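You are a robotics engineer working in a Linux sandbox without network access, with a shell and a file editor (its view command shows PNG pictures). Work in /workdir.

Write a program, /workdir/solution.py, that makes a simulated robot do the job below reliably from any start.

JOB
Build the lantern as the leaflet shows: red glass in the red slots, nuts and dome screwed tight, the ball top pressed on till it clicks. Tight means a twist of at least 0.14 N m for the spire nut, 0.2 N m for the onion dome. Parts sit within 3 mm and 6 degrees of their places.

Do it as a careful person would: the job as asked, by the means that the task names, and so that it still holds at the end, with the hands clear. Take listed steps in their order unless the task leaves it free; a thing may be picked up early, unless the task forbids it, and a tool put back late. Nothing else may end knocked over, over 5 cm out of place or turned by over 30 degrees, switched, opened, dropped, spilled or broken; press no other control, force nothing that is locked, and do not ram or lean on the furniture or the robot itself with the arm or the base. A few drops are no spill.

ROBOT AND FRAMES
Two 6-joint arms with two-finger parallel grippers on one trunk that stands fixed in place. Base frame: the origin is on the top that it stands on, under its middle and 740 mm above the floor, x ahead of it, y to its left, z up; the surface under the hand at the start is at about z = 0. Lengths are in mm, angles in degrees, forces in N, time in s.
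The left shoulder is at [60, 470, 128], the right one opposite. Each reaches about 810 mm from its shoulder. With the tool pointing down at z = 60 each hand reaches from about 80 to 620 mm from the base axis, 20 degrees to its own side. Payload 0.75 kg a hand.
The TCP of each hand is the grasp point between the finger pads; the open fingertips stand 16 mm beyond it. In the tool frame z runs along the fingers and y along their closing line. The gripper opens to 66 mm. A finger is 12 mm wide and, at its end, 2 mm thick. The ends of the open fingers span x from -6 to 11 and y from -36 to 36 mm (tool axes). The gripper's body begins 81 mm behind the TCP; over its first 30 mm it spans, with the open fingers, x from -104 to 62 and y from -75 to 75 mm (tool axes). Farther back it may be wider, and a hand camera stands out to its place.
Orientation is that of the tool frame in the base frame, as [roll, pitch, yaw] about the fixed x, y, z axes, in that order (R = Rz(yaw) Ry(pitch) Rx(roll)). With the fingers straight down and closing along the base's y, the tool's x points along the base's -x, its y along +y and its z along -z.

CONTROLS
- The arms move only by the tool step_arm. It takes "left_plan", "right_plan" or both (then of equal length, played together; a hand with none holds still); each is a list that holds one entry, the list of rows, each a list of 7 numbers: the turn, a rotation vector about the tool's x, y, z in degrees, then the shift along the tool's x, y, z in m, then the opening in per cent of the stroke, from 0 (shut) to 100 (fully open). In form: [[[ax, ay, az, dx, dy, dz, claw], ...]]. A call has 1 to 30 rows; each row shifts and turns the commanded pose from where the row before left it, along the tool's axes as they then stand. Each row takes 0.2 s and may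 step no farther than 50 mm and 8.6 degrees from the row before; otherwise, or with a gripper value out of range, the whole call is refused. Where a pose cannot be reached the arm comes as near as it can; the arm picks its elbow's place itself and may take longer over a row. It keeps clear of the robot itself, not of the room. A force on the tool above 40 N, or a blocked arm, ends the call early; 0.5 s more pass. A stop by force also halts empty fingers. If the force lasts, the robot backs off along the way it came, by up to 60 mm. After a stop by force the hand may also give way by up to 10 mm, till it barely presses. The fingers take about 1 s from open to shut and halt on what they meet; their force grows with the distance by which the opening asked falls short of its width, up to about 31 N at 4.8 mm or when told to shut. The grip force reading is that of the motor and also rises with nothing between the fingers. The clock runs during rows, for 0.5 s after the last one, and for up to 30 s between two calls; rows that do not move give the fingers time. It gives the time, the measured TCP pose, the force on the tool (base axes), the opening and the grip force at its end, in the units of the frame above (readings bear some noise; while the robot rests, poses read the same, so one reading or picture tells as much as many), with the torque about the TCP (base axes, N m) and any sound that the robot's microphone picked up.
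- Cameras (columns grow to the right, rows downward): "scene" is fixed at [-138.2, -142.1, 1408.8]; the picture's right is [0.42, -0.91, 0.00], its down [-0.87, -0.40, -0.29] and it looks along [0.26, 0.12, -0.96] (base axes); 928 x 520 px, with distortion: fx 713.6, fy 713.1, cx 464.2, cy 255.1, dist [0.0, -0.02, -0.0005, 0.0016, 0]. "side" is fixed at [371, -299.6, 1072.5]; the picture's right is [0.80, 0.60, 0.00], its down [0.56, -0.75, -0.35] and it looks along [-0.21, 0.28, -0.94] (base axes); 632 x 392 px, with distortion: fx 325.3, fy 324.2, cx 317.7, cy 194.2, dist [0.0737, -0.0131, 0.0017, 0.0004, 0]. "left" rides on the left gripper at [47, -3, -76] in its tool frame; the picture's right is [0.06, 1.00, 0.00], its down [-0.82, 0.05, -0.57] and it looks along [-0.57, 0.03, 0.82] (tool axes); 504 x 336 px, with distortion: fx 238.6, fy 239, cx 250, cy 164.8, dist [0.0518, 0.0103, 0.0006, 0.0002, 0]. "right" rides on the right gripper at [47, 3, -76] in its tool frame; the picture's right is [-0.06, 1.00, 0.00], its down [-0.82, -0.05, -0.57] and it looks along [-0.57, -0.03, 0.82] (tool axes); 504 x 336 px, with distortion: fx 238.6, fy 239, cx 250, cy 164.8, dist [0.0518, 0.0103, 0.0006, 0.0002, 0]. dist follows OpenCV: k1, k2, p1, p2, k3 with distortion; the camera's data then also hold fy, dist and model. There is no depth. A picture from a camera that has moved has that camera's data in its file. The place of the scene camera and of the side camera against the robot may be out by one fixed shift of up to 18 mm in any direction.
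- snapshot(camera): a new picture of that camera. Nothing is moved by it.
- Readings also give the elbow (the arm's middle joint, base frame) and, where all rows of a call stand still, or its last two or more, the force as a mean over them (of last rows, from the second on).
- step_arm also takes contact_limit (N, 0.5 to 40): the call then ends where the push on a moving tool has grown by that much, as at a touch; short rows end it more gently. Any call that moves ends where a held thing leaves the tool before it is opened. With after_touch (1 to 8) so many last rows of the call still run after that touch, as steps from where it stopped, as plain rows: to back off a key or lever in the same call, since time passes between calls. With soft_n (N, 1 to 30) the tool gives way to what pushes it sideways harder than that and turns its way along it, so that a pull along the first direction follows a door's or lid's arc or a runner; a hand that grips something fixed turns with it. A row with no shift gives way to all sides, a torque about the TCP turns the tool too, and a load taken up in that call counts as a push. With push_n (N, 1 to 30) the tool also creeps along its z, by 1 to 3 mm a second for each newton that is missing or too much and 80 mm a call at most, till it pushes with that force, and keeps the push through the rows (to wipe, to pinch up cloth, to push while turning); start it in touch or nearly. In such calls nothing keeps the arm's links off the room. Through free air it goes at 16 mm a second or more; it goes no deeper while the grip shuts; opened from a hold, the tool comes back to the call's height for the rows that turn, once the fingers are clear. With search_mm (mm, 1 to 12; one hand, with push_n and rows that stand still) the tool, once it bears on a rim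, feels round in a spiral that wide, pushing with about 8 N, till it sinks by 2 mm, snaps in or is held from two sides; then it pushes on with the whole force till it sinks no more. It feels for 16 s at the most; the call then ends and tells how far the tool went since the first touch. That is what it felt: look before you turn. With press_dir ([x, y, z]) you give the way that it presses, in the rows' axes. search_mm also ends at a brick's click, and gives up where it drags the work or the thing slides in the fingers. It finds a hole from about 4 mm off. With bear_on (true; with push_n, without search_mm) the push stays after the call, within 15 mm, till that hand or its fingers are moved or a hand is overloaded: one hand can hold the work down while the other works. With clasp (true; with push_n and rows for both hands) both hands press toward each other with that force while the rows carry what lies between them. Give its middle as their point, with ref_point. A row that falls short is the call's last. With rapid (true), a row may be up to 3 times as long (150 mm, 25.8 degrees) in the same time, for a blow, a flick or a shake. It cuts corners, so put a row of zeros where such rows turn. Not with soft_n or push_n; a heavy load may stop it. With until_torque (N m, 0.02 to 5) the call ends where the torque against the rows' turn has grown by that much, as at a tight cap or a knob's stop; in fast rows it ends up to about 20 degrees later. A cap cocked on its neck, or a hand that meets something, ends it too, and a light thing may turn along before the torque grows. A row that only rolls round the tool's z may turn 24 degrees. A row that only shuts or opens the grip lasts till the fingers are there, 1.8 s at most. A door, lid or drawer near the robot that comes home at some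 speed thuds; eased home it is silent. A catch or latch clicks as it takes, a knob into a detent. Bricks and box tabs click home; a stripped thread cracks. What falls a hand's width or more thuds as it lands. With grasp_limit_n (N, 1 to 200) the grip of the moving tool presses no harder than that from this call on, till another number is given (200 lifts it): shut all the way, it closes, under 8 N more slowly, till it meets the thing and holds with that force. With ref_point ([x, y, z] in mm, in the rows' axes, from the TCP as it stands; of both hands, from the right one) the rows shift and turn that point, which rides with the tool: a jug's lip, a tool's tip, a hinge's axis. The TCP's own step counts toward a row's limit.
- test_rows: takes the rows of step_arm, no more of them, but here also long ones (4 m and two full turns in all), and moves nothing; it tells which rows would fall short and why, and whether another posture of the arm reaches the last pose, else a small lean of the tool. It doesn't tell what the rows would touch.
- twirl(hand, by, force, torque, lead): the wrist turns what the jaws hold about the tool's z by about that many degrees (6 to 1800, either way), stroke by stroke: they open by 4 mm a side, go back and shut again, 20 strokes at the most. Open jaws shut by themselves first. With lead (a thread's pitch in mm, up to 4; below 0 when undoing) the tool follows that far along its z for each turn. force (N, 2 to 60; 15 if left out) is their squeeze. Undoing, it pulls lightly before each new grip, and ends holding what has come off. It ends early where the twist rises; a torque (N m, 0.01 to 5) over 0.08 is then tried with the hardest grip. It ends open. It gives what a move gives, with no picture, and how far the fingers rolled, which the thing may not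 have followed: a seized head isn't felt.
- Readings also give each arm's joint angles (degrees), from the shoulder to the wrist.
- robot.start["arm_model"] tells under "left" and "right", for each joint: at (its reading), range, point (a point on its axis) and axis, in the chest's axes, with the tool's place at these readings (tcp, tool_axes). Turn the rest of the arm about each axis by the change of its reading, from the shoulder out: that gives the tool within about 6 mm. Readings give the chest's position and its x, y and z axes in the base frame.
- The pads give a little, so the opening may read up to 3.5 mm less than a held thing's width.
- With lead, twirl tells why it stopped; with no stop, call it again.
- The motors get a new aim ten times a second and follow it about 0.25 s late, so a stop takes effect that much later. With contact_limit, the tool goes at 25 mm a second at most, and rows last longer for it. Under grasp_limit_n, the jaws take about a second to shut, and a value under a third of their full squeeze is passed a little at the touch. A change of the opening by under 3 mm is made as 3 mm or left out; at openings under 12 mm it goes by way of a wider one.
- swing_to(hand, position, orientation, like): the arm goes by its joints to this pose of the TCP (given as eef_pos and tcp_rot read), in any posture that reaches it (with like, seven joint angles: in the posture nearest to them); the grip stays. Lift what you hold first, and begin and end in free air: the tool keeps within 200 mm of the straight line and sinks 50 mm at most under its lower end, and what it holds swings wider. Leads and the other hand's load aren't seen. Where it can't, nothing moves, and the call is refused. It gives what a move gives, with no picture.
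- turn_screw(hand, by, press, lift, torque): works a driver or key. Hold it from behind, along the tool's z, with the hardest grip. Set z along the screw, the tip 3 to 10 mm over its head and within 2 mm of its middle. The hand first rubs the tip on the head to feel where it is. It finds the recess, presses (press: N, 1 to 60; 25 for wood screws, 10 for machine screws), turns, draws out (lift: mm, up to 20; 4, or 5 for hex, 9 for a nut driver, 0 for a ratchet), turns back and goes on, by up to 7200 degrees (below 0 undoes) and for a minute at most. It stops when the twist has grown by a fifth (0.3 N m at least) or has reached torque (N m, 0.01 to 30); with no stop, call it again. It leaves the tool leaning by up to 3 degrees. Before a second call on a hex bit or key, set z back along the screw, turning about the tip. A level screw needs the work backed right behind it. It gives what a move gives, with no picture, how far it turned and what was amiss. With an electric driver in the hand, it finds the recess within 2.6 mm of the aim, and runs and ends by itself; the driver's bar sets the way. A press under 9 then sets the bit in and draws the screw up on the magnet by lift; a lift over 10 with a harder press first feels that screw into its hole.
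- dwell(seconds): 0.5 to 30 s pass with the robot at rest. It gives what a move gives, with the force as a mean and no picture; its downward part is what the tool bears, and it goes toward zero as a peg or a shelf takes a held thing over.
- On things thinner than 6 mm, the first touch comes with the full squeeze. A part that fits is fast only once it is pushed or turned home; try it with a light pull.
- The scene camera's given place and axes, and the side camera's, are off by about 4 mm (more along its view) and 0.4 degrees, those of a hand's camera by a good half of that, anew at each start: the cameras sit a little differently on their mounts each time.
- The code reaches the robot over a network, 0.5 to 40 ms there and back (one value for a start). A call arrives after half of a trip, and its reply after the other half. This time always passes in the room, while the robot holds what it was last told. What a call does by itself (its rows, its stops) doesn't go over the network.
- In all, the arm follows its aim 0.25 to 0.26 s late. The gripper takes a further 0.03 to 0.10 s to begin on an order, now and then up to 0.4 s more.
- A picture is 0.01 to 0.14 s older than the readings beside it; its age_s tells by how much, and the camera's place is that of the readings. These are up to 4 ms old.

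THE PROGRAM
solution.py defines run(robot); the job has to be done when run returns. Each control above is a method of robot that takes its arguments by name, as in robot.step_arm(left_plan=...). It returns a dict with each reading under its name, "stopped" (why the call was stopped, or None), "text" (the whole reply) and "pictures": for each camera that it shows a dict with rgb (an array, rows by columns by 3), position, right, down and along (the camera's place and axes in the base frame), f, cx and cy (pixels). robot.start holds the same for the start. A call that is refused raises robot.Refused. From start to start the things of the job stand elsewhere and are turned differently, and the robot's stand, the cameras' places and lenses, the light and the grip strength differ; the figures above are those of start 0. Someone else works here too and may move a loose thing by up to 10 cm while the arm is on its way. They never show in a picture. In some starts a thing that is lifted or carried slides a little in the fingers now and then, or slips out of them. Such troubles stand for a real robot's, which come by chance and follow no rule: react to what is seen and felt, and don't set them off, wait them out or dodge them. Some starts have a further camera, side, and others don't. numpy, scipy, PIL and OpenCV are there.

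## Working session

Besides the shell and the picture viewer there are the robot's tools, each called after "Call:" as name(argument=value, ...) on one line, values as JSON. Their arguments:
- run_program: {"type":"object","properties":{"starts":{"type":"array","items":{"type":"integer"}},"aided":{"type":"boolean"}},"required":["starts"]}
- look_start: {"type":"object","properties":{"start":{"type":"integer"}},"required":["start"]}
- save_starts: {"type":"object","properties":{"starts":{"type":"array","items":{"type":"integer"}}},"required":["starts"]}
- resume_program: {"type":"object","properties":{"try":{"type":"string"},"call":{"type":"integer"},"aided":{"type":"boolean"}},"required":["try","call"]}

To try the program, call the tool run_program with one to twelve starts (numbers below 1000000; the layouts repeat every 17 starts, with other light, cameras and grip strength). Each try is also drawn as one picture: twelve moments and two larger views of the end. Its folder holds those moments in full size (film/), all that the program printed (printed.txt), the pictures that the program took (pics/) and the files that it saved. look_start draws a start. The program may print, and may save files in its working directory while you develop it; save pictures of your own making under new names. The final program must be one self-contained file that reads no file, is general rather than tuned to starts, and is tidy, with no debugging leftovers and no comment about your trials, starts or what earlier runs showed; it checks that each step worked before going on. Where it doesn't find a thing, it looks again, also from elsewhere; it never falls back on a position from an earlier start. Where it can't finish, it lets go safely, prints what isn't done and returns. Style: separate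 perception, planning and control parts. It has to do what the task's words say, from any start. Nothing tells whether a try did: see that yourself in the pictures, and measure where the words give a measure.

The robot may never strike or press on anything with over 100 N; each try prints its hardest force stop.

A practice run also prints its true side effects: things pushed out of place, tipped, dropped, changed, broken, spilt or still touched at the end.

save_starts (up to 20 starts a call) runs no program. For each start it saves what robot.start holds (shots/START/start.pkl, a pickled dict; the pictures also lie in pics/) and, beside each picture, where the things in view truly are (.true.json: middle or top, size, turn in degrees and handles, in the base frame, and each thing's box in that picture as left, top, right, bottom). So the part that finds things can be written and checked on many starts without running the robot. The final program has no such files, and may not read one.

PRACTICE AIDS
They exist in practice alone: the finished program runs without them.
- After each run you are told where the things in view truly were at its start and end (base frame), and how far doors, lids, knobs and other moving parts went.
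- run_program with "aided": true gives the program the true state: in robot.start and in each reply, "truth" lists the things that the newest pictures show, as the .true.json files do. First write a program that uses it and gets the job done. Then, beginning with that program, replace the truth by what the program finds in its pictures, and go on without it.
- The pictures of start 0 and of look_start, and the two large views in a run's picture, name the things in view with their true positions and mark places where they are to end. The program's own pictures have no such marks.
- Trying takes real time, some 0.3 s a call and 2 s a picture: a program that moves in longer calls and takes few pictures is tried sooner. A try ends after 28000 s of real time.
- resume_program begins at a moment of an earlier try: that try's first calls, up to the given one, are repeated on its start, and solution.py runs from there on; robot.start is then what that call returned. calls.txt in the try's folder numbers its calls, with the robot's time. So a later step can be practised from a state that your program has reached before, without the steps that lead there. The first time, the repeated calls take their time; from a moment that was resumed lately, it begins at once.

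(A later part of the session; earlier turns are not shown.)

```bash
cd /workdir && cat src/h_lookout.py
```

```text
# ======================================================================================
# Skills: looking
# ======================================================================================

SCAN = [(70, 370, 270, 15, 0), (68, 320, 300, -10, 0), (62, 255, 265, -20, 0), (10, 220, 265, -15, 0),
        (12, 330, 300, -8, 0), (12, 370, 270, 20, 0), (42, 380, 270, 10, 0), (60, 365, 255, 10, 150)]
LEAST_MATCH, LEAST_LIKENESS = 0.26, 1.08


def seat_play(kind):
    """By how much a part may be off its place while it sits there; a panel can lean in its slot."""
    return (1, 0.5, 1.5, 2.5, 0.5, 0.2) if kind is PANEL else (1, 1, 1.5, 0.7, 0.7, 0.5)


def strays(part):
    """Covariances for a panel that may have gone down beside its slot and turned there; none for other parts."""
    return [np.diag([2, 6, 0.5, 3, 1, yaw]) ** 2 for yaw in (2, 12) if part.kind is PANEL]


def is_astray(world, part, place):
    """Whether a part is a panel whose foot stands beside its slot."""
    return part.kind is PANEL and abs((inverse(place.pose(world)) @ world.pose(part))[1, 3]) > 2.7


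class Lookout:
    """Finds things with the hand cameras and keeps the world up to date."""

    def __init__(self, robot):
        self.world = World(robot.start)
        self.arms = [Arm(robot, self.world, side) for side in ("left", "right")]
        for arm in self.arms:
            arm.resync()

    def park(self, arm):
        if np.abs(arm.hand.q - PARKED).max() > 12:
            arm.travel(arm.kinematics.forward(PARKED), still=0)

    def use(self, arm):
        """Gets the other arm out of this one's way, unless that holds something."""
        for other in self.arms:
            if other is not arm and not self.world.children(other.hand):
                self.park(other)
        return arm

    def observe(self, view, thing, *spreads, mover=None):
        """Fits a thing to a view and tells how well it matches, or 0; where it does, the world is updated.

        The spreads are covariances of moves that it, or the mover that it stands on, may have made; the likelier ones first.
        """
        best, merit, moved = None, -np.inf, None
        lever = adjoint(self.world.relative(mover or thing, thing))
        for spread in spreads or [np.zeros((6, 6))]:
            fit = self.world.fit(view, thing, lever @ spread @ lever.T)
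            if fit and fit.cost < 30 and fit.match - 0.004 * fit.cost > merit + 0.05 + 2 / fit.count:
                best, merit, moved = fit, fit.match - 0.004 * fit.cost, spread
        trace_fit(self.world, view, thing, best, [s is moved for s in spreads])
        if best is None or best.match < LEAST_MATCH:
            return 0.0
        self.world.loosen(mover or thing, moved)
        self.world.absorb(view, thing, best)
        return best.match

    @staticmethod
    def go(arm, T):
        """Brings an empty hand to a pose; tells whether it got there."""
        try:
            arm.travel(T, FULL_OPENING)
        except Failure as failure:
            print(f"Trouble: {failure}.")
            return False
        return True

    def look_from(self, arm, T):
        """A list with the view from a tool pose, or an empty one where the arm doesn't get there."""
        return [arm.view()] if T is not None and self.go(arm, T) else []

    def scan(self, swing=0.0):
        """Pictures of the whole table from high above."""
        views = []
        for arm in self.arms:
            if self.world.children(arm.hand):
                continue
            self.use(arm)
            foot, inward = arm.kinematics.shoulder * (1, 1, 0), -np.sign(arm.kinematics.shoulder[1])
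            for direction, radius, height, tilt, roll in SCAN:
                direction, roll = inward * (direction + swing), inward * (roll + swing)
                views += self.look_from(arm, pose(foot + polar(radius, direction, height)) @ pointing(direction, tilt, roll))
        return views

    def eyes(self, views):
        return [self.world.pose(view.hand.camera, view)[:3, 3] for view in views]

    def close_views(self, point, distance, slants, without=(), radius=12.0):
        """Pictures from several sides of what is within a radius of a point."""
        views = []
        nearest = sorted(self.arms, key=lambda a: np.linalg.norm(a.kinematics.shoulder - point) + 80 * self.is_parked(a))
        arm = self.use(next(a for a in nearest if not self.world.children(a.hand)))
        space = Space(self.world, arm.hand, FULL_OPENING)
        for slant in slants:
            options = (viewpoint(space, point, distance * k, slant, self.eyes(views), without, radius=radius)
                       for k in (1, 1.3, 1.7, 2.2))
            views += self.look_from(arm, next((T for T in options if T is not None), None))
        return views

    def post_watcher(self, holder, point, sweep, unlike):
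        """Brings the other arm to where it sees a point under the holder from the side; returns it, or None."""
        arm = next(arm for arm in self.arms if arm is not holder)
        space = Space(self.world, arm.hand, FULL_OPENING, sweep=sweep)
        for distance in (175, 215, 270, 340):
            T = viewpoint(space, point, distance, 52, unlike, self.world.children(holder.hand))
            if T is not None and self.go(arm, T):
                return arm
        return None

    @staticmethod
    def is_parked(arm):
        return np.abs(arm.hand.q - PARKED).max() < 12

    def find_base(self, base, views):
        """Finds the base in single views, as the arms' errors are not known yet."""
        candidates = [(score, view, T) for view in views
                      for score, T in Survey(self.world, [view], TABLE_AREA, 5).candidates(BASE, BASE.shape, 2)]
        rough, fits = np.diag([5, 5, 8, 2, 2, 3]) ** 2, []
        for score, view, T in sorted(candidates, key=lambda c: -c[0])[:12]:
            self.world.put(base, None, T, np.zeros(6))
            fit = locate(view.picture, BASE.shape, self.world.relative(base, view.hand.camera, view), rough,
                         self.world.in_view(view, [base]))
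            trace("base candidate", score, T[:2, 3], fit and fit.match, fit and fit.count)
            if fit and fit.match > LEAST_MATCH:
                fits.append((fit.match * min(fit.count, 500) ** 0.3, view, T, fit))
        base.lost = True
        if fits:
            _, view, T, fit = max(fits, key=lambda f: f[0])
            self.world.put(base, None, T, level_spread(T, 25, 5, lean=0.05))
            self.world.absorb(view, base, fit)
        return not base.lost

    def find_surroundings(self, leaflet, views):
        """Notes the leaflet and the walls, which the arms have to keep clear of."""
        leaflet.lost = True
        score, T = Survey(self.world, views, TABLE_AREA, 5).candidates(LEAFLET, LEAFLET.shape)[0]
        trace("leaflet", score, T[:2, 3], heading(T[:, 0]))
        if score > 0.3:
            self.world.put(leaflet, None, T, np.zeros(6))

    def calibrate(self, arm, base):
        """Learns a hand's errors from pictures of the base at many angles."""
        self.use(arm)
        views, way = [], 1 if arm.hand.q[5] < 0 else -1
        for roll, distance, slant in ((0, 260, 15), (-55, 220, 35), (-110, 230, 10), (-160, 220, 30),
                                      (-30, 200, 45), (50, 230, 5), (110, 210, 40), (160, 230, 15)):
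            centre = carry(self.world.pose(base), (0, 0, 45))
            space = Space(self.world, arm.hand, FULL_OPENING)
            T = viewpoint(space, centre, distance, slant, self.eyes(views), [base], way * roll)
            views += [view for view in self.look_from(arm, T) if self.observe(view, base)]
        return views

    def find_first(self, base, leaflet):
        """Finds the base and calibrates both hands on it; returns the views from above and those of the base."""
        for swing in (0, 8, -8):
            base.lost = True
            views = self.scan(swing)
            if self.find_base(base, views):
                self.find_surroundings(leaflet, views)
                close = [self.calibrate(arm, base) for arm in self.arms[::-1]]
                if min(map(len, close)) >= 4:
                    close = sum(close, [])
                    self.resolve_sixth_turn(base, close[::3])
                    self.find_surroundings(leaflet, views + close)
                    return views, close
        raise DeadEnd("can't make out the base")

    def resolve_sixth_turn(self, thing, views):
        gain = sixth_turn_gain(self.world, views, thing)
        trace("sixth turn gain", thing.kind.name, gain)
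        if gain > 0:
            T = self.world.pose(thing) @ turn(2, 60)
            self.world.put(thing, None, T, level_spread(T, 2, 1, lean=0.05))
            for view in views:
                self.observe(view, thing)

    def settle_on(self, thing, T, views):
        """Puts a found thing into the world and fits it to the views that show it best; without a match it stays lost."""
        big, shape = is_big(thing.kind.shape), self.world.assembly(thing)
        known = thing.rest[:2, 3].any() and self.world.children(thing)
        if known:
            change = heading(T[:, 0]) - heading(thing.rest[:, 0])
            T = T @ turn(2, wrap(change, 60 if thing.kind is BASE else 180) - change)
        self.world.put(thing, None, T, level_spread(T, 4 if big else 2, 2 if big else 10))
        shown = [view for view in views if overlap(self.world, view, shape, T, [thing, *self.world.children(thing)])]
        shown.sort(key=lambda view: np.linalg.norm(self.world.relative(thing, view.hand.camera, view)[:3, 3]))
        seen = [view for view in shown[:4] if self.observe(view, thing)]
        thing.lost = not seen
        if seen and thing.kind.period == 120 and not known:
            self.resolve_sixth_turn(thing, seen)

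    def discover_big(self, things, views, area):
        """Finds lost big things, the plainest first, so that no two are taken for one."""
        things = list(things)
        while things:
            survey = Survey(self.world, views, area, 4)
            score, T, thing = max(((*survey.candidates(t.kind, t.kind.shape)[0], t) for t in things), key=lambda c: c[0])
            trace("big", thing.kind.name, score, T[:2, 3])
            if score > 0.55:
                self.settle_on(thing, T, views)
            things.remove(thing)

    def identify(self, point, things, views):
        """Which of some lost small things the views show near a point, if any; it is put into the world."""
        options, survey = [], Survey(self.world, views, (point[:2] - 85, point[:2] + 85), 1.0)
        for kind in {SOCKET, CANDLE, NUT, DOME, BALL, *(thing.kind for thing in things)}:
            for _, T in survey.candidates(kind, kind.shape, around=point):
                if any((overlap(self.world, view, kind.shape, T) or 0) > 0.5 for view in views):
                    options.append((*likeness(self.world, views, kind, T), kind))
        trace("identify", point, [(k.name, round(s, 2), round(T[2, 2])) for s, T, k in sorted(options, key=lambda o: -o[0])[:3]])
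        score, T, kind = max(options, key=lambda option: option[0], default=(0, None, None))
        thing = next((thing for thing in things if thing.kind is kind), None)
        if thing and score > LEAST_LIKENESS:
            self.world.put(thing, None, T, level_spread(T, 1, 4))
            for view in views:
                self.observe(view, thing)
            if kind is CANDLE and not is_upright(T):
                self.tell_wick(thing, views + self.close_views(point, 130, (5, 25), [thing], 35))
            return thing
        return None

    def tell_wick(self, candle, views):
        """Makes that end of a lying candle its top at which the views show the wick."""
        contrast = wick_contrast(self.world, views, candle)
        self.world.reverse(candle)
        trace("wick", contrast, wick_contrast(self.world, views, candle))
        if wick_contrast(self.world, views, candle) < contrast:
            self.world.reverse(candle)

    def discover_small(self, things, views, area):
        """Looks closely at the patches that may be lost small things; returns those at which none was found."""
        patches, empty = [patch for patch in Survey(self.world, views, area, 2.5).patches() if patch[0] > 0.25], []
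        trace("patches", [(round(float(s), 2), *p[:2].round()) for s, p in patches])
        while patches and any(thing.lost for thing in things):
            here = min(self.arms, key=self.is_parked).tool[:3, 3]
            patches.sort(key=lambda patch: np.linalg.norm(patch[1] - here) if patch[0] > 0.8 else 2000 / patch[0])
            _, point = patches.pop(0)
            close = self.close_views(point, 165, (20, 42))
            if not close or not self.identify(point, [thing for thing in things if thing.lost], close):
                empty.append(point)
        return empty

    def discover_long(self, thing, views, area):
        """Looks closely at what may be a lost long part, however it lies or leans."""
        world, kind, last_seen = self.world, thing.kind, thing.rest
        nearby = on_the_table(world, last_seen[:2, 3] + [(-110,), (110,)])
        guesses = Hunt(world, views, kind, nearby).candidates()[:1] + Hunt(world, views, kind, area).candidates()[:2]
        for score, T in guesses:
            trace("hunt", kind.name, score, carry(T, kind.shape.centre), T[:3, 2])
            if score < 0.04 * np.prod(np.sort(kind.shape.high - kind.shape.low)[1:]):
                continue
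            middle = carry(T, kind.shape.centre)
            close = self.close_views(middle, 200, (5, 35, 35), radius=45)
            for score, T in Hunt(world, close, kind, (middle[:2] - 70, middle[:2] + 70)).candidates()[:1]:
                world.put(thing, None, T, (1.5, 1.5, 1.5, 2, 2, 3 * (kind is PANEL)))
                match = np.median([self.observe(view, thing) for view in close])
                shares = [overlap(world, view, kind.shape, world.pose(thing), [thing]) for view in close]
                trace_hunt(world, thing, score, match, shares)
                if match > 0.37 and min((share for share in shares if share is not None), default=1) > 0.45:
                    flat = laid_flat(kind, world.pose(thing))
                    if flat is not None:
                        world.put(thing, None, flat, level_spread(flat, 1, 1))
                    return
                world.lose(thing)
                thing.rest = last_seen

    def lost(self):
        return [thing for thing in self.world.things if thing.lost and thing.kind is not LEAFLET]

    def review(self, views):
        """Checks the things on the table in new views; one that isn't where they should show it is lost."""
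        for thing in self.world.present():
            if thing.parent is not None or thing.kind is LEAFLET:
                continue
            T = self.world.pose(thing)
            if is_big(thing.kind.shape):
                moves = [level_spread(T, shift, yaw, 0, 0) for shift, yaw in ((0.3, 0.2), (5, 3))]
                shown = itertools.islice((view for view in views if self.world.shows(view, thing)), 4)
                signs = [self.observe(view, thing, *moves) > 0 for view in shown]
            else:
                shares = [overlap(self.world, view, thing.kind.shape, T, [thing]) for view in views]
                signs = [share > 0.3 for share in shares if share is not None]
            trace("review", thing.kind.name, signs)
            if len(signs) > 1 and not any(signs) and thing.kind is not BASE:
                self.world.lose(thing)

    def discover(self, views, area=TABLE_AREA):
        """Finds what it can of the lost things in some views; returns spots that are worth another look."""
        area = on_the_table(self.world, area)
        self.review(views)
        self.discover_big([thing for thing in self.lost() if is_big(thing.kind.shape)], views, area)
        for thing in self.lost():
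            if thing.kind.is_long:
                self.discover_long(thing, views, area)
        small = [thing for thing in self.lost() if not is_big(thing.kind.shape) and not thing.kind.is_long]
        return self.discover_small(small, views, area) if small else []

    def look_round(self, point):
        views = self.close_views(point * (1, 1, 0), 300, (10, 25, 25), radius=70)
        self.discover(views, (point[:2] - 300, point[:2] + 300))

    def find(self, places=()):
        """Finds all lost things: round the places where they were last seen, else anywhere on the table."""
        last_seen, others = list(places), []
        for swing in (8, -8, 0):
            for point in (last_seen + others)[:3]:
                if self.lost():
                    self.look_round(point)
            if not self.lost():
                return
            others = self.discover(self.scan(swing))
        if self.lost():
            raise DeadEnd("can't find: " + ", ".join(thing.kind.name for thing in self.lost()))

    def views_of(self, shape, T, without=()):
        return self.close_views(carry(T, shape.centre), 150 + shape.radius, (20, 35), without, min(shape.radius, 40))

    def confirm(self, thing, views=None):
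        """Whether pictures from nearby, these or new ones, show a thing where it is believed to be."""
        T = self.world.pose(thing)
        views = self.views_of(thing.kind.shape, T, [thing, *self.world.children(thing)]) if views is None else views
        for view in views if strays(thing) else ():
            self.observe(view, thing, np.zeros((6, 6)), *strays(thing))
        return np.mean([self.observe(view, thing, level_spread(T, 1, 1)) for view in views] or 0) > 0.45
```

```bash
cd /workdir && cat src/e_search.py
```

```text
# ======================================================================================
# Perception: searching the table, and telling colours and holes
# ======================================================================================

TABLE_AREA = np.array([(-20.0, -560.0), (780.0, 550.0)])


def is_big(shape):
    return shape.radius > 80


def resting_poses(kind):
    """The ways in which a thing can rest on the table: its pose over the origin, and the yaws that differ."""
    step = np.clip(400 / kind.shape.radius, 2, 15)
    yaws = np.arange(-20, 21, 2) if kind is LEAFLET else np.arange(0, kind.period or 1, step)
    poses = [(np.eye(4), yaws)]
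    if kind.lying:
        lying = pose((0, 0, kind.lying)) @ turn(1, kind.tipped) @ turn(2, 90 * (kind is PANEL)) @ pose(-kind.shape.centre)
        poses.append((lying, np.arange(0, 360, 15)))
    return poses


class Survey:
    """Maps of where some views show something other than the table and the things known on it."""

    def __init__(self, world, views, area, cell):
        self.cell, self.layers = cell, {}
        self.grid = np.dstack(np.meshgrid(*[np.arange(low, high, cell) for low, high in np.transpose(area)]))
        self.sources = []
        for view in views:
            picture = view.picture
            pixels = np.dstack(np.meshgrid(np.arange(1, picture.width, 3), np.arange(1, picture.height, 3)))
            hidden = covered(world.in_view(view), picture.rays(pixels), 2000, -2).reshape(pixels.shape[:2])
            hidden = cv2.resize(hidden.astype(np.float32), (picture.width, picture.height)) > 0.2
            seen = ~hidden & ~picture.robot
            self.sources.append((picture, inverse(world.pose(view.hand.camera, view)),
                                 (255 * np.dstack([(1 - picture.table) * seen, seen])).astype(np.uint8)))

    def layer(self, z):
        """How occupied the cells look at this height, and how surely some view shows each of them free."""
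        if z not in self.layers:
            points = np.c_[self.grid.reshape(-1, 2), np.full(self.grid[..., 0].size, z)]
            total, free = np.zeros(self.grid.shape, np.float32), np.zeros(self.grid.shape[:2], np.float32)
            for picture, back, evidence in self.sources:
                local = carry(back, points)
                pixels = np.where(local[:, 2:] > 30, np.clip(picture.project(local), -9, 2000), -9)
                found = sample(evidence, pixels.reshape(self.grid.shape)) / np.float32(255)
                total += found
                free = np.maximum(free, found[..., 1] - found[..., 0])
            self.layers[z] = total[..., 0] / np.maximum(total[..., 1], 1) * (1 - free / 2), np.where(total[..., 1] < 0.5, 0.6, free)
        return self.layers[z]

    def search(self, shape, rest, yaws):
        """For each cell, the best score of the shape resting there, and the yaw that gives it."""
        cloud = carry(rest, shape.cloud)
        slack = 7 if is_big(shape) else 3
        half = int((np.linalg.norm(cloud[:, :2], axis=1).max() + slack + 9) / self.cell) + 1
        flat = np.dstack(np.meshgrid(*[np.arange(-half, half + 1) * self.cell] * 2))
        heights = [3.0] if is_big(shape) else [float(round(share * cloud[:, 2].max())) for share in (0.1, 0.35, 0.6, 0.85)]
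        sections = [shape.contains(carry(inverse(rest), np.c_[flat.reshape(-1, 2), np.full(flat[..., 0].size, z)]))
                    .reshape(flat.shape[:2]).astype(np.float32) for z in heights]
        gap = cv2.distanceTransform((sum(sections) == 0).astype(np.uint8), cv2.DIST_L2, 5) * self.cell
        ring = ((gap > slack) & (gap < slack + 8)).astype(np.float32)
        weights = np.sqrt([section.sum() for section in sections])

        def response(image, template, yaw):
            turned = cv2.warpAffine(template, cv2.getRotationMatrix2D((half, half), -float(yaw), 1), template.shape)
            return cv2.filter2D(image.astype(np.float32), -1, turned / turned.sum(), borderType=cv2.BORDER_CONSTANT)

        scores = np.array([sum(w * response(self.layer(z)[0], section, yaw) for z, section, w in zip(heights, sections, weights) if w)
                           * response(self.layer(heights[0])[1], ring, yaw) for yaw in yaws]) / weights.sum()
        return scores.max(axis=0), yaws[scores.argmax(axis=0)]

    def candidates(self, kind, shape, count=1, around=None):
        """The best places for a thing, as pairs of score and pose, for each way of resting."""
        found = []
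        for rest, yaws in resting_poses(kind):
            scores, best_yaws = self.search(shape, rest, yaws)
            if around is not None:
                scores *= np.linalg.norm(self.grid - around[:2], axis=2) < 25
            for _ in range(count):
                cell = np.unravel_index(scores.argmax(), scores.shape)
                found.append((scores[cell], planar(*self.grid[cell], best_yaws[cell]) @ rest))
                scores[np.linalg.norm(self.grid - self.grid[cell], axis=2) < 0.8 * shape.radius + 10] = 0
        return sorted(found, key=lambda pair: -pair[0])

    def patches(self):
        """The middles of the small occupied patches, each with a score for how well it stands alone."""
        occupied, free = self.layer(8.0)
        mask = cv2.morphologyEx((occupied > 0.5).astype(np.uint8), cv2.MORPH_OPEN, np.ones((3, 3)))
        count, labels = cv2.connectedComponents(mask)
        found = []
        for patch in (labels == k for k in range(1, count)):
            size = patch.sum() * self.cell ** 2
            if 70 < size < 9000:
                gap = cv2.distanceTransform((~patch).astype(np.uint8), cv2.DIST_L2, 5) * self.cell
                alone = np.where(mask, 0, free)[(gap > 3) & (gap < 12)].mean()
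                found.append((occupied[patch].mean() * alone * min(size / 150, 1), np.r_[self.grid[patch].mean(axis=0), 10]))
        return found


class Hunt:
    """A search for a long part that may lie or lean anyhow, by what some views show beside the known things.

    The part counts as a ribbon along its axis: a panel's is flat, a column's faces the camera.
    A guess is a row of its middle, its axis and its direction across.
    """

    INSIDE = np.array(list(itertools.product(np.linspace(-0.9, 0.9, 7), (-0.7, 0, 0.7))))
    SIDES = np.array([[(u, side) for u in np.linspace(-0.9, 0.9, 7)] for side in (-1, 1)])
    ENDS = np.array([[(end, v) for v in (-0.7, 0, 0.7)] for end in (-1, 1)])

    def __init__(self, world, views, kind, area):
        self.kind, self.area, self.rng = kind, np.array(area), np.random.default_rng(0)
        self.half = np.array([kind.shape.centre[2], kind.shape.high[0] if kind is PANEL else 6.5])
        self.survey, self.sources = Survey(world, views, area, 4), []
        self.solids = world.solids()
        table = on_the_table(world, TABLE_AREA)
        for view, (picture, back, evidence) in zip(views, self.survey.sources):
            eye = inverse(back)[:3, 3]
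            rays = picture.rays(np.dstack(np.meshgrid(np.arange(picture.width), np.arange(picture.height)))) @ back[:3, :3]
            ground = eye[:2] + rays[:, :2] * eye[2] / np.maximum(-rays[:, 2:], 1e-3)
            on_table = np.all((ground > table[0]) & (ground < table[1]), axis=1).reshape(evidence.shape[:2])
            stuff = ((2.0 * evidence[..., 0] - evidence[..., 1]) * on_table / 255).astype(np.float32)
            self.sources.append((picture, back, eye, stuff, self.new_edges(picture, world.in_view(view))))

    @staticmethod
    def new_edges(picture, known):
        """The picture's edge map without the edges of the known shapes, for several blurs."""
        mask = np.zeros((picture.height, picture.width), np.float32)
        for k, (shape, T) in enumerate(known):
            x, y = Outline(picture, shape, T, known[:k] + known[k + 1:], 2.0).pixels.round().astype(int).T
            mask[y, x] = 1
        edges = picture.edge_map()[..., :2] * (1 - cv2.dilate(mask, np.ones((5, 5))))[..., None]
        return {blur: cv2.GaussianBlur(edges, (0, 0), blur) * np.float32(np.hypot(1, blur)) for blur in (1.0, 2.0, 4.0)}

    def is_inside(self, guesses):
        """Which of the guesses have their axis run through a known solid."""
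        points = (guesses[:, :1] + np.linspace(-0.8, 0.8, 5)[:, None] * self.half[0] * guesses[:, 1:2]).reshape(-1, 3)
        return within(self.solids, points).reshape(len(guesses), -1).sum(axis=1) > 1

    def scores(self, guesses, blur):
        """The area, in mm^2, of unexplained stuff less that of bare table under each guess, and a bonus for its edges."""
        total = np.zeros(len(guesses))
        for picture, back, eye, stuff, edges in self.sources:
            sight = unit(guesses[:, 0] - eye)
            spans = guesses[:, 1:] * self.half[:, None]
            if self.kind is COLUMN:
                spans[:, 1] = self.half[1] * unit(np.cross(guesses[:, 1], sight))

            def pixels(points):
                local = carry(back, guesses[:, :1] + points.reshape(-1, 2) @ spans).reshape(-1, 3)
                return np.clip(picture.project(local), -9, 2000).reshape(len(guesses), -1, 2)

            area = 4 * np.abs(np.sum(np.cross(spans[:, 0], spans[:, 1]) * sight, axis=1))
            total += area * sample(stuff, pixels(self.INSIDE)).mean(axis=1)
            for lines, span in ((self.SIDES, spans[:, 0]), (self.ENDS, spans[:, 1])):
                at = pixels(lines)
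                found = sample(edges[blur], at).reshape(len(guesses), 2, -1, 2).mean(axis=2)
                tx, ty = np.moveaxis(unit(np.diff(at.reshape(len(guesses), 2, -1, 2)[:, :, [0, -1]], axis=2)[:, :, 0]), 2, 0)
                support = found[..., 0] * (ty * ty - tx * tx) - found[..., 1] * 2 * tx * ty
                total += 10 * np.linalg.norm(np.cross(span, sight), axis=1) * (support - 0.15).sum(axis=1)
        return np.where(self.is_inside(guesses), np.minimum(total, 0), total)

    def rested(self, guesses):
        """The guesses with true axes, raised out of the table."""
        axes = unit(guesses[:, 1])
        across = unit(np.cross(np.cross(axes, guesses[:, 2]), axes))
        drop = np.abs(np.c_[axes[:, 2], across[:, 2] if self.kind is PANEL else np.hypot(*axes[:, :2].T)]) @ self.half
        return np.stack([np.c_[guesses[:, 0, :2], np.maximum(guesses[:, 0, 2], drop + 1.2)], axes, across], axis=1)

    def first_guesses(self, count):
        """Guesses through the cells that look occupied; half of them lie nearly flat."""
        heights, cells = np.array([3.0, 15, 30, 55, 80]), self.survey.grid.reshape(-1, 2)
        weights = np.concatenate([self.survey.layer(z)[0].ravel() for z in heights]).astype(float) ** 3 + 1e-3
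        layer, cell = np.divmod(self.rng.choice(len(weights), count, p=weights / weights.sum()), len(cells))
        directions = self.rng.standard_normal((count, 2, 3))
        directions[::2, :, 2] *= 0.15
        guesses = self.rested(np.concatenate([np.c_[cells[cell], heights[layer]][:, None], directions], axis=1))
        guesses[:, 0] += np.einsum("ij,ijk->ik", self.rng.uniform(-1, 1, (count, 2)) * self.half, guesses[:, 1:])
        return self.rested(guesses)

    def candidates(self):
        """Pairs of score and pose, the best first. Each of the better guesses is bred on by itself."""
        if not self.sources:
            return []
        guesses = self.first_guesses(20000)
        guesses = guesses[np.argsort(-self.scores(guesses, 4.0))[:96]]
        for step, blur, keep in ((9, 4.0, 96), (7, 4.0, 64), (6, 4.0, 48), (4, 2.0, 32), (3, 2.0, 32), (3, 2.0, 24),
                                 (2, 2.0, 16), (2, 1.0, 16), (1.4, 1.0, 12), (1, 1.0, 12), (0.7, 1.0, 12), (0.5, 1.0, 12)):
            brood = np.repeat(guesses[:keep, None], 4000 // keep, axis=1)
            brood[:, 1:] += step * self.rng.standard_normal(brood[:, 1:].shape) / np.r_[1.5, self.half][:, None]
            brood = self.rested(brood.reshape(-1, 3, 3))
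            scores = self.scores(brood, blur).reshape(keep, -1)
            order = np.argsort(-scores.max(axis=1))
            guesses = brood.reshape(keep, -1, 3, 3)[order, scores.argmax(axis=1)[order]]
        found = []
        for score, (middle, axis, across) in zip(np.sort(-scores.max(axis=1)), guesses):
            across = across if self.kind is PANEL else unit(np.cross(np.cross(axis, (0, 1e-6, 1)), axis))
            axis = axis if axis[2] > 0 else -axis
            T = pose(middle - self.half[0] * axis, np.array([across, np.cross(axis, across), axis]).T)
            if all(np.linalg.norm(middle - other[1]) > 6 or abs(axis @ other[2][:3, 2]) < 0.98 for other in found):
                found.append((-score / len(self.sources), middle, T))
        return [(score, T) for score, _, T in found]


def laid_flat(kind, T):
    """The pose of a long part that lies flat on the table, if T is near to one; else None."""
    spans = itertools.product((-22, 22) if kind is PANEL else (0,), (0,), (0, kind.shape.high[2]))
    if carry(T, list(spans))[:, 2].max() > kind.lying + 5:
        return None
    x, y, _ = carry(T, kind.shape.centre)
    return planar(x, y, heading(T[:, 2])) @ resting_poses(kind)[1][0]


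def table_edges(world, views):
    """How far the table top reaches ahead and to the right, where walls may stand, and to the left."""
    survey = Survey(world, views, ((150, -760), (860, 700)), 4)
    xs, ys = survey.grid[0, :, 0], survey.grid[:, 0, 1]
    free = survey.layer(0.0)[1] > 0.8
    along = xs[free[(ys > -500) & (ys < -250)].mean(axis=0) > 0.3]
    across = ys[free[:, (xs > 250) & (xs < 600)].mean(axis=1) > 0.3]
    return along.max(initial=world.far_wall), across.min(initial=world.right_wall), across.max(initial=world.left_edge)


def on_the_table(world, area):
    return np.clip(area, (TABLE_AREA[0, 0], world.right_wall + 15), (world.far_wall - 15, world.left_edge - 15))


def overlap(world, view, shape, T, without=()):
    """How well a shape's silhouette at T agrees with what isn't table in a view, from 0 to 1; None if it's hidden."""
    picture, local = view.picture, inverse(world.pose(view.hand.camera, view)) @ T
    points = carry(local, shape.cloud)
    pixels = picture.project(points[points[:, 2] > 30])
    pixels = pixels[picture.inside(pixels)]
    if len(pixels) < 0.4 * len(points):
        return None
    halo = 8 * picture.focal[0] / np.linalg.norm(carry(local, shape.centre))
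    step = max(1.0, np.ptp(pixels, axis=0).max() / 110)
    window = np.dstack(np.meshgrid(*[np.arange(low - halo, high + halo, step)
                                     for low, high in zip(pixels.min(axis=0), pixels.max(axis=0))]))
    rays, size = picture.rays(window), window.shape[:2]
    body = covered([(shape, local)], rays, 2000).reshape(size)
    seen = picture.inside(window, 0) & ~covered(world.in_view(view, without), rays, 2000, -2).reshape(size)
    if np.sum(body & seen) < 0.4 * body.sum() + 10:
        return None
    near = cv2.distanceTransform((~body).astype(np.uint8), cv2.DIST_L2, 5) * step < halo
    best = 0.0
    for shift in itertools.product((-1.2, 0, 1.2), repeat=2):
        stuff = (1 - sample(picture.table, window + np.multiply(shift, step))) * seen
        best = max(best, np.sum(stuff * body) / (np.sum(body & seen) + np.sum(stuff * (near & ~body))))
    return best


def likeness(world, views, kind, T):
    """How well a thing, fitted near T, explains the views: its overlap plus the match of its edges; and its pose."""
    trial, scores = world.copy(), []
    thing = trial.add(kind)
    trial.put(thing, None, T, level_spread(T, 2, 10))
    for view in views:
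        fit = trial.fit(view, thing)
        if fit:
            trial.absorb(view, thing, fit)
        share = overlap(trial, view, kind.shape, trial.pose(thing), [thing])
        scores += [] if share is None else [share + (fit.match if fit else 0)]
    return np.mean(scores or 0), trial.pose(thing)


def wick_contrast(world, views, candle):
    """By how much a dark line stands out in the views where a candle should have its wick."""
    total = 0.0
    for view in views:
        T = world.relative(candle, view.hand.camera, view)
        wick = carry(T, np.linspace((0, 0, 50), (0, 0, 56), 7))
        wick = view.picture.project(wick[~covered(world.in_view(view), wick, 0.99)])
        if len(wick) > 3:
            across = unit(wick[-1] - wick[0])[::-1] * (1, -1)
            light = sample(view.picture.colours()[2], wick[:, None] + np.arange(-6, 7)[:, None] * across).mean(axis=0)
            total += np.max(np.minimum(light[:-6], light[6:]) / (light[3:-3] + 5) - 1, initial=0)
    return total


def redness(world, views, thing, points):
    """The mean redness of those points of a thing that the views show."""
    values = [np.zeros(1)]
    for view in views:
        local = carry(world.relative(thing, view.hand.camera, view), points)
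        pixels = view.picture.project(local)
        seen = (local[:, 2] > 30) & view.picture.inside(pixels) & ~covered(world.in_view(view, [thing]), local, 0.98)
        values.append(sample(view.picture.colours()[1], np.clip(pixels, -9, 2000)[None])[0][seen])
    return np.concatenate(values).mean()


def red_slots(world, views, base):
    """The three red slots: those of odd or those of even number."""
    walls = list(itertools.product(np.arange(-15, 16, 5), (-3, 3), (6, 10)))
    even, odd = [redness(world, views, base, np.vstack([carry(slot_place(k), walls) for k in range(first, 6, 2)]))
                 for first in (0, 1)]
    trace("slots", even, odd)
    return [0, 2, 4] if even > odd else [1, 3, 5]


def red_panels(world, views, panels):
    """The three reddest panels."""
    face = list(itertools.product(np.arange(-10, 11, 5), (0,), np.arange(30, 76, 5)))
    trace("panels", np.array([redness(world, views, panel, face) for panel in panels]))
    return sorted(panels, key=lambda panel: -redness(world, views, panel, face))[:3]


def sixth_turn_gain(world, views, thing):
    """How much better the base or the roof matches the views when it is turned by a sixth of a turn."""
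    gain, tight = 0.0, np.diag([0.5, 0.5, 0.5, 0.2, 0.2, 0.3]) ** 2
    for view in views:
        T, others = world.relative(thing, view.hand.camera, view), world.in_view(view, [thing])
        fits = [refine(view.picture, thing.kind.shape, T @ turn(2, angle), tight, others, np.zeros(6)) for angle in (0, 60)]
        gain += fits[1].match - fits[0].match if all(fits) else 0
    return gain
```

```bash
cd /workdir && cat src/b_parts.py src/z_job.py
```

```text
# ======================================================================================
# The kit and the gripper
# ======================================================================================

PLATE_TOP, SLOT_TOP, COLUMN_TOP, ROOF_TOP = 16.0, 26.0, 112.0, 116.0
LONG_ROD, SHORT_ROD = 125.6, 91.4
DRUM_TOP, DOME_SEAT, NECK_TOP = 20.4, 23.0, 29.4
SHOULDER, SPIKE_TOP = 47.8, 55.6
ROD_CIRCLE = 62.25
SLOT_CIRCLE = ROD_CIRCLE * np.cos(30 * RAD)
RACK_TOP, RACK_PITCH, PEG = 12.0, 50.0, 20.0
FULL_OPENING, FINGERTIP, PAD_MIDDLE = 66.0, 16.0, 3.0
OVER_SHORT_PARTS, OVER_LONG_PARTS = 62.0, 115.0


class Grip:
    """A way to take a part.

    height: where the pads cross its axis. width: its width there. beyond: how far the fingertips go past that point.
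    yaws: the turns about its axis at which it can be taken. play: how much wider the fingers open for it.
    centred: whether it has to lie on the tool's axis, to be screwed, rather than in the middle of the pads.
    aside: how far beside its axis a flat part is taken.
    """

    def __init__(self, height, width, beyond, yaws=range(0, 360, 15), play=22.0, centred=False, aside=0.0):
        self.height, self.width, self.beyond, self.yaws, self.centred, self.aside = height, width, beyond, yaws, centred, aside
        self.opening, self.release = min(width + play, FULL_OPENING), min(width + 12, FULL_OPENING)

    def pose(self, yaw=0.0, tilt=0.0):
        """The tool in the frame of the part; it tilts about the fingers' closing line."""
        middle = 0 if self.centred and tilt == 0 else PAD_MIDDLE
        return (planar(0, 0, yaw, self.height) @ pose((self.aside, 0, 0)) @ turn(1, 180 - tilt)
                @ pose((-middle, 0, self.beyond - FINGERTIP)))


class Kind:
    """A kind of thing.

    period: the turn about its axis after which it looks the same; 0 for a round thing.
    lying: the height of its middle when it lies on its side. tipped: the angle of its axis from upright then.
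    spare_grips: grips at its top for where the usual one has no room.
    low_grips: for a long part, the grips that leave its top free for the other hand.
    """

    def __init__(self, name, solids, period=0, grip=None, lying=None, tipped=90.0, spare_grips=(), low_grips=()):
        self.name, self.shape, self.period, self.grip = name, Shape(solids), period, grip
        self.lying, self.tipped = lying, tipped
        self.spare_grips, self.low_grips, self.is_long = spare_grips, low_grips, bool(low_grips)


def rod_place(k, z=0.0):
    """The place of a rod on the base; the even ones are long."""
    return turn(2, 60 * k) @ pose((ROD_CIRCLE, 0, z))


def slot_place(k):
    return turn(2, 60 * k + 30) @ planar(SLOT_CIRCLE, 0, 90, PLATE_TOP)


def rack_place(k, yaw=0.0):
    return planar(RACK_PITCH * (k - 2.5), 0, yaw, RACK_TOP)


def slot_walls(T, gap):
    return [box((-20, 20), (side * gap, side * 4), (0, SLOT_TOP - PLATE_TOP), 0.6).moved(T) for side in (-1, 1)]


def base_solids():
    solids = [hexagon(85.6, (0, 8.5)), hexagon(80, (8.5, PLATE_TOP)),
              Lathe([(0, 16), (4.3, 16), (4.3, 21), (0, 21)], weight=0.2)]
    for k in range(6):
        top = SHORT_ROD if k % 2 else LONG_ROD
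        solids.append(Lathe([(0, 16), (2.65, 16), (2.65, top - 0.7), (2, top), (0, top)]).moved(rod_place(k)))
        solids += slot_walls(slot_place(k), 2.4)
    return solids


def column_solid():
    half = [(3.1, 10), (3.1, 1.5), (4.4, 0), (8, 0), (8, 7.5), (6.2, 11.5), (6.2, 37.5), (8, 45)]
    return Lathe(half + [(r, COLUMN_TOP - PLATE_TOP - z) for r, z in half[::-1]])


def roof_solids():
    holes = [Lathe([(3.51, 3.99), (3.51, 4), (3.5, 4), (3.5, 0)]).moved(rod_place(k)) for k in (0, 2, 4)]
    return [hexagon(80.2, (0, 4)), Lathe([(0, 4), (27.8, 4), (27.8, DRUM_TOP), (0, DRUM_TOP)]),
            Lathe([(25.3, DRUM_TOP), (25.3, NECK_TOP), (0, NECK_TOP)], weight=0),
            Lathe([(23.11, NECK_TOP - 0.01), (23.11, NECK_TOP), (23.1, NECK_TOP), (23.1, 0)])] + holes


BASE = Kind("base", base_solids(), 120)
LEAFLET = Kind("leaflet", [Block([(x, y, z) for x, z in ((-85, 0), (85, 0), (70, 270)) for y in (-210, 210)]),
                           box((-85, 110), (-212, 212), (0, 4))], 360)
COLUMN_RACK = Kind("column rack", [box((-150, 150), (-24.8, 24.8), (0, RACK_TOP))]
                   + [Lathe([(0, 0), (2.4, 0), (2.4, PEG), (0, PEG)], weight=0).moved(rack_place(k)) for k in range(6)], 180)
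PANEL_RACK = Kind("panel rack", [box((-150, 150), (-35, 35), (0, RACK_TOP))]
                  + [wall for k in range(6) for wall in slot_walls(rack_place(k, 60), 2.9)], 180)
SOCKET = Kind("socket", [Lathe([(0, 0), (18, 0), (18, 2.8), (15.4, 7.6), (15.4, 27.5), (12.4, 27.5), (12.4, 12)])],
              grip=Grip(23, 30.6, 6), lying=16.8, tipped=96)
CANDLE = Kind("candle", [Lathe([(0, 0), (10.9, 0), (10.9, 48), (0, 48)])], grip=Grip(39, 22, 7), lying=10.9)
COLUMN = Kind("column", [column_solid()], grip=Grip(91, 16, 7), lying=8, spare_grips=[Grip(91, 16, 7, play=10)],
              low_grips=[Grip(height, 12.6, 6, play=play) for play in (20, 10) for height in (30, 19)])
PANEL = Kind("panel", [Block([(side * x, y, z) for side in (-1, 1) for y in (-1.2, 1.2)
                              for x, z in ((20.3, 0), (22.3, 2), (22.3, 92), (20.3, 94))])], 180, Grip(83, 2.4, 9, (0, 180)), 1.2,
             spare_grips=[Grip(83, 2.4, 9, (0, 180), 14, aside=aside) for aside in (0, -11, 11, -17, 17)],
             low_grips=[Grip(40, 2.4, -8, (0, 180))] + [Grip(height, 44.6, 5, (90, 270), play)
                                                        for play in (18, 8) for height in (44, 28, 12)])
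ROOF = Kind("roof", roof_solids(), 120, Grip(13, 56.4, 7))
NUT = Kind("nut", [Lathe([(0, 0), (9.5, 0), (9.5, 12), (4.3, 15.6), (5.8, 17.6), (6.55, 20.4), (5.7, 23.3), (0.5, 27),
                          (0, 27)])], grip=Grip(8, 19, 5, centred=True), lying=9.5)
DOME = Kind("dome", [Lathe([(0, 0), (29.3, 0), (29.3, 8.6), (29.9, 14), (28.7, 20.1), (25.1, 27), (17.3, 34), (10.1, 40.8),
                            (7, SHOULDER), (2.1, SHOULDER), (2.1, SPIKE_TOP), (0, SPIKE_TOP)])],
            grip=Grip(12, 59, 8, centred=True))
BALL = Kind("ball", [Lathe([(0, 0), (6.8, 0)] + [(10 * np.cos(a * RAD), 12 + 10 * np.sin(a * RAD))
                                                 for a in range(-45, 91, 15)])], grip=Grip(12, 20, 7), lying=9.7, tipped=73)


BLADE = np.array([(x, y, FINGERTIP) for x in (-2, 8) for y in (0, 2)] + [(x, y, -50) for x in (-23, 20) for y in (3, 36)])


def finger_solids(side):
    """One finger with the gripper shut, in the tool frame."""
    return [Block(BLADE * (1, side, 1)), box((-23, 32), (2 * side, 30 * side), (-81, -52), 0)]


FINGERS = {side: Shape(finger_solids(side)) for side in (-1, 1)}
HAND_BODY = Shape([box((-25, 35), (-75, 75), (-111, -81)), box((30, 63), (-22, 22), (-111, -70)),
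                   box((-109, -25), (-23, 23), (-130, -94)), box((-40, 45), (-38, 38), (-220, -104))])
POLE = Shape([Lathe([(0, 0), (56, 0), (56, 50), (45, 70), (45, 600), (0, 600)])])
ARM_FOOT = Shape([Lathe([(0, 0), (108, 0), (108, 22), (70, 24), (70, 170), (0, 170)])])

# ======================================================================================
# The job
# ======================================================================================

class Job:
    """The steps of the leaflet, and what to do when one of them goes wrong."""

    TRIES = 12

    def __init__(self, robot):
        self.lookout = Lookout(robot)
        self.world = self.lookout.world
        self.handler = Handler(self.lookout)
        self.fastener = Fastener(self.handler)
        self.base, self.leaflet = self.world.add(BASE), self.world.add(LEAFLET)
        self.racks = [self.world.add(COLUMN_RACK), self.world.add(PANEL_RACK)]
        for rack, kind, yaw, entry, sigmas in zip(self.racks, (COLUMN, PANEL), (0, 60), (PEG, 10),
                                                  ((1, 1, 0.2, 0.5, 0.5, 0), (1, 0.5, 0.3, 2.5, 0.3, 0.2))):
            for k in range(6):
                part = self.world.add(kind)
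                self.world.put(part, rack, rack_place(k, yaw), sigmas)
                part.place = Place(rack, part.rest, entry)
        for kind in (ROOF, SOCKET, CANDLE, DOME, BALL, NUT, NUT, NUT):
            self.world.add(kind)
        self.red_slots, self.red_panels = [], []

    def parts(self, kind):
        return [thing for thing in self.world.things if thing.kind is kind]

    def survey(self):
        """Calibrates the hands on the base, finds everything and tells the colours."""
        lookout, world = self.lookout, self.world
        views, close = lookout.find_first(self.base, self.leaflet)
        world.far_wall, world.right_wall, world.left_edge = table_edges(world, views)
        self.red_slots = red_slots(world, close, self.base)
        lookout.find(lookout.discover(views + close))
        self.red_panels = red_panels(world, views + close, self.parts(PANEL))
        trace_survey(self)

    def steps(self):
        """The leaflet's steps: like parts, and the places that they go to."""
        base, (roof,), (dome,) = self.base, self.parts(ROOF), self.parts(DOME)
        rods = [Place(base, rod_place(k, PLATE_TOP), (SHORT_ROD if k % 2 else LONG_ROD) - PLATE_TOP) for k in range(6)]
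        slots = [Place(base, slot_place(k), SLOT_TOP - PLATE_TOP, polar(12, 60 * k + 30)) for k in range(6)]
        return [
            (self.parts(SOCKET), [Place(base, planar(0, 0, 0, PLATE_TOP), 6)]),
            (self.parts(CANDLE), [Place(base, planar(0, 0, 0, PLATE_TOP + 11), 17)]),
            (self.parts(COLUMN), rods),
            (self.red_panels, [slots[k] for k in self.red_slots]),
            ([p for p in self.parts(PANEL) if p not in self.red_panels], [slots[k] for k in range(6) if k not in self.red_slots]),
            ([roof], [Place(base, planar(0, 0, 0, COLUMN_TOP), LONG_ROD - COLUMN_TOP)]),
            (self.parts(NUT), [Place(base, rod_place(k, ROOF_TOP), LONG_ROD - ROOF_TOP, stop=5.2) for k in (0, 2, 4)]),
            ([dome], [Place(roof, planar(0, 0, 0, DOME_SEAT), NECK_TOP - DOME_SEAT, stop=2.3)]),
            (self.parts(BALL), [Place(dome, planar(0, 0, 0, SHOULDER), SPIKE_TOP - SHOULDER, stop=1.3)]),
        ]

    def build(self):
        steps = self.steps()
        nuts, rods = next(step for step in steps if step[0][0].kind is NUT)
        for parts, places in steps:
            if parts[0].kind is COLUMN:
                self.stand_up([nut for nut in nuts if np.linalg.norm(self.world.relative(nut, self.base)[:2, 3]) < 150], rods[0])
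            if parts[0].kind is ROOF:
                self.stand_up(nuts, rods[0])
            self.fit_all(parts, places)

    def stand_up(self, nuts, goal):
        """Stands nuts up before the lantern takes the room for it; those that can't be reached yet have to wait."""
        for nut in nuts:
            try:
                self.work_on(nut, goal, [], lambda: not nut.lost and is_upright(self.world.pose(nut)))
            except NoRoute as failure:
                print(failure)

    def fit_all(self, parts, places):
        """Fits like parts to like places, first those that are far from the nearer arm; the others serve as stations."""
        def distance(T, hand):
            return np.linalg.norm(T[:3, 3] - hand.kinematics.shoulder)

        near, far = sorted(self.world.hands.values(), key=lambda hand: sum(distance(self.world.pose(p), hand) for p in parts))
        free = sorted(places, key=lambda place: -distance(place.pose(self.world), near))
        while free:
            loose = sorted((part for part in parts if not part.fitted), key=lambda part: distance(self.world.pose(part), far))
            held = [part for part in loose if isinstance(part.parent, Hand)]
            for goal, part in itertools.product(free, held or loose):
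                try:
                    self.work_on(part, goal, [place for place in free if place is not goal], lambda: part.fitted)
                except NoRoute as failure:
                    print(failure)
                    if part.place not in free:
                        continue
                    part.fitted = True
                free.remove(part.place)
                trace_done(self, part)
                break
            else:
                raise DeadEnd(f"no {parts[0].kind.name} can be brought to its place")

    def plan(self, part, goal, others):
        move = plan_next(self.world, part, goal, others)
        if move is None:
            raise NoRoute(f"no arm can bring this {part.kind.name} to that place")
        trace("move", part.kind.name, move.hand.side, move.cost, "tilt", np.arctan2(np.hypot(*move.hold[:2, 2]), -move.hold[2, 2]) / RAD, "grip", move.grip.height, move.grip.width, move.grip.beyond, "direct", move.place is goal, (self.world.pose(move.place.host) @ move.seat)[:3, 3])
        return move

    def work_on(self, part, goal, others, done):
        """Moves a part on towards its goal till done() holds, recovering from what goes wrong.

        A move that fails twice with the part in the hand is undone, and another one is planned.
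        """
        move, undo, source, troubles = None, None, part.place, []
        for _ in range(self.TRIES):
            try:
                if troubles:
                    self.recover(part, move, source, troubles[-1])
                if done():
                    return
                if part.place is not goal and (part.place or not isinstance(part.parent, Hand)):
                    move, source, troubles = self.plan(part, goal, others), part.place, []
                    undo = plan_return(self.world, part, move)
                elif len(troubles) > 1 and undo and part.parent is move.hand:
                    move.hand.failed_grasps.append(self.world.pose(undo.place.host) @ undo.seat @ undo.hold)
                    move, undo = undo, None
                self.carry_out(part, move, goal)
                troubles = []
            except Failure as failure:
                print(f"Trouble: {failure}.")
                trace_trouble(self, part, failure)
                troubles.append(failure)
        raise DeadEnd(f"the {part.kind.name} can't be fitted")

    def carry_out(self, part, move, goal):
        """Does what is left to do of a move."""
        handler = self.handler
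        arm = self.lookout.use(handler.arm_of(move.hand))
        if isinstance(move, Drag):
            handler.drag(arm, part, move)
            return
        if part.place is not move.place:
            if part.parent is not arm.hand:
                handler.take(arm, part, move)
            if move.place.holder:
                handler.offer(arm, part, move)
                return
            handler.insert(arm, part, move)
            handler.note_placed(part, move)
            if not move.place.stop:
                handler.let_go(arm, part)
                handler.check_placed(arm, part)
        if move.place.stop:
            self.fastener.fasten(arm, part, move)
        part.fitted = move.place is goal

    def recover(self, part, move, source, failure):
        """Draws the hand back and finds out where things are; a part may have stayed on or fallen onto one of its places."""
        arm, foot = self.handler.arm_of(move.hand), self.world.pose(part)[:3, 3]
        missing = failure.thing if isinstance(failure, Missing) else None
        in_hand = isinstance(part.parent, Hand)
        held = in_hand and self.handler.holds(self.handler.arm_of(part.parent), part.grip)
        near = [place for place in (move.place, source)
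                if place and place.host and np.hypot(*(place.pose(self.world)[:2, 3] - foot[:2])) < 25]
        if arm.opening == 0 and not (held and part.parent is arm.hand):
            arm.release(move.grip)
        arm.rise(max([HOVER] + [place.pose(self.world)[2, 3] + place.entry + 25 - foot[2] for place in near if held]))
        if not held and (in_hand or missing is part):
            self.find_part(part, near)
        elif missing not in (None, part) and not self.lookout.confirm(missing):
            self.lookout.find([self.world.lose(missing)])
        elif missing is None and not held:
            self.lookout.look_round(foot)
        self.lookout.find()

    def find_part(self, part, places):
        """Looks for a part on some places, whose rack may have been moved, and then on the table."""
        world, lookout, last = self.world, self.lookout, self.world.pose(part)
        for place in places:
            world.lose(part)
            root = root_of(place.host)
            moved = root is not self.base and not lookout.confirm(root)
            views = None if moved else lookout.views_of(part.kind.shape, place.pose(world))
            world.put(part, place.host, lifted(place.rest, place.stop / 2), seat_play(part.kind))
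            if moved:
                lookout.find([world.lose(root)])
            if lookout.confirm(part, views):
                part.place = None if is_astray(world, part, place) else place
                return
        world.put(part, None, last, np.zeros(6))
        lookout.find([world.lose(part)])

    def clear_hands(self):
        """Sets down whatever is still held, and parks the arms."""
        for arm in self.lookout.arms:
            for part in self.world.children(arm.hand):
                self.handler.set_down(self.lookout.use(arm), part)
            if arm.opening == 0:
                arm.release(PANEL.grip)
                arm.rise(HOVER)
        for arm in self.lookout.arms:
            self.lookout.park(arm)

    def undone(self):
        return [thing.kind.name for thing in self.world.things if thing.kind.grip and not thing.fitted]


def run(robot):
    job = Job(robot)
    for stage in ((job.survey, job.build), (job.clear_hands,)):
        try:
            for step in stage:
                step()
        except (Failure, DeadEnd, robot.Refused) as failure:
            print(f"Stopped: {failure}.")
    print("Not fitted: " + ", ".join(job.undone()) if job.undone() else "The lantern is built.")
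```

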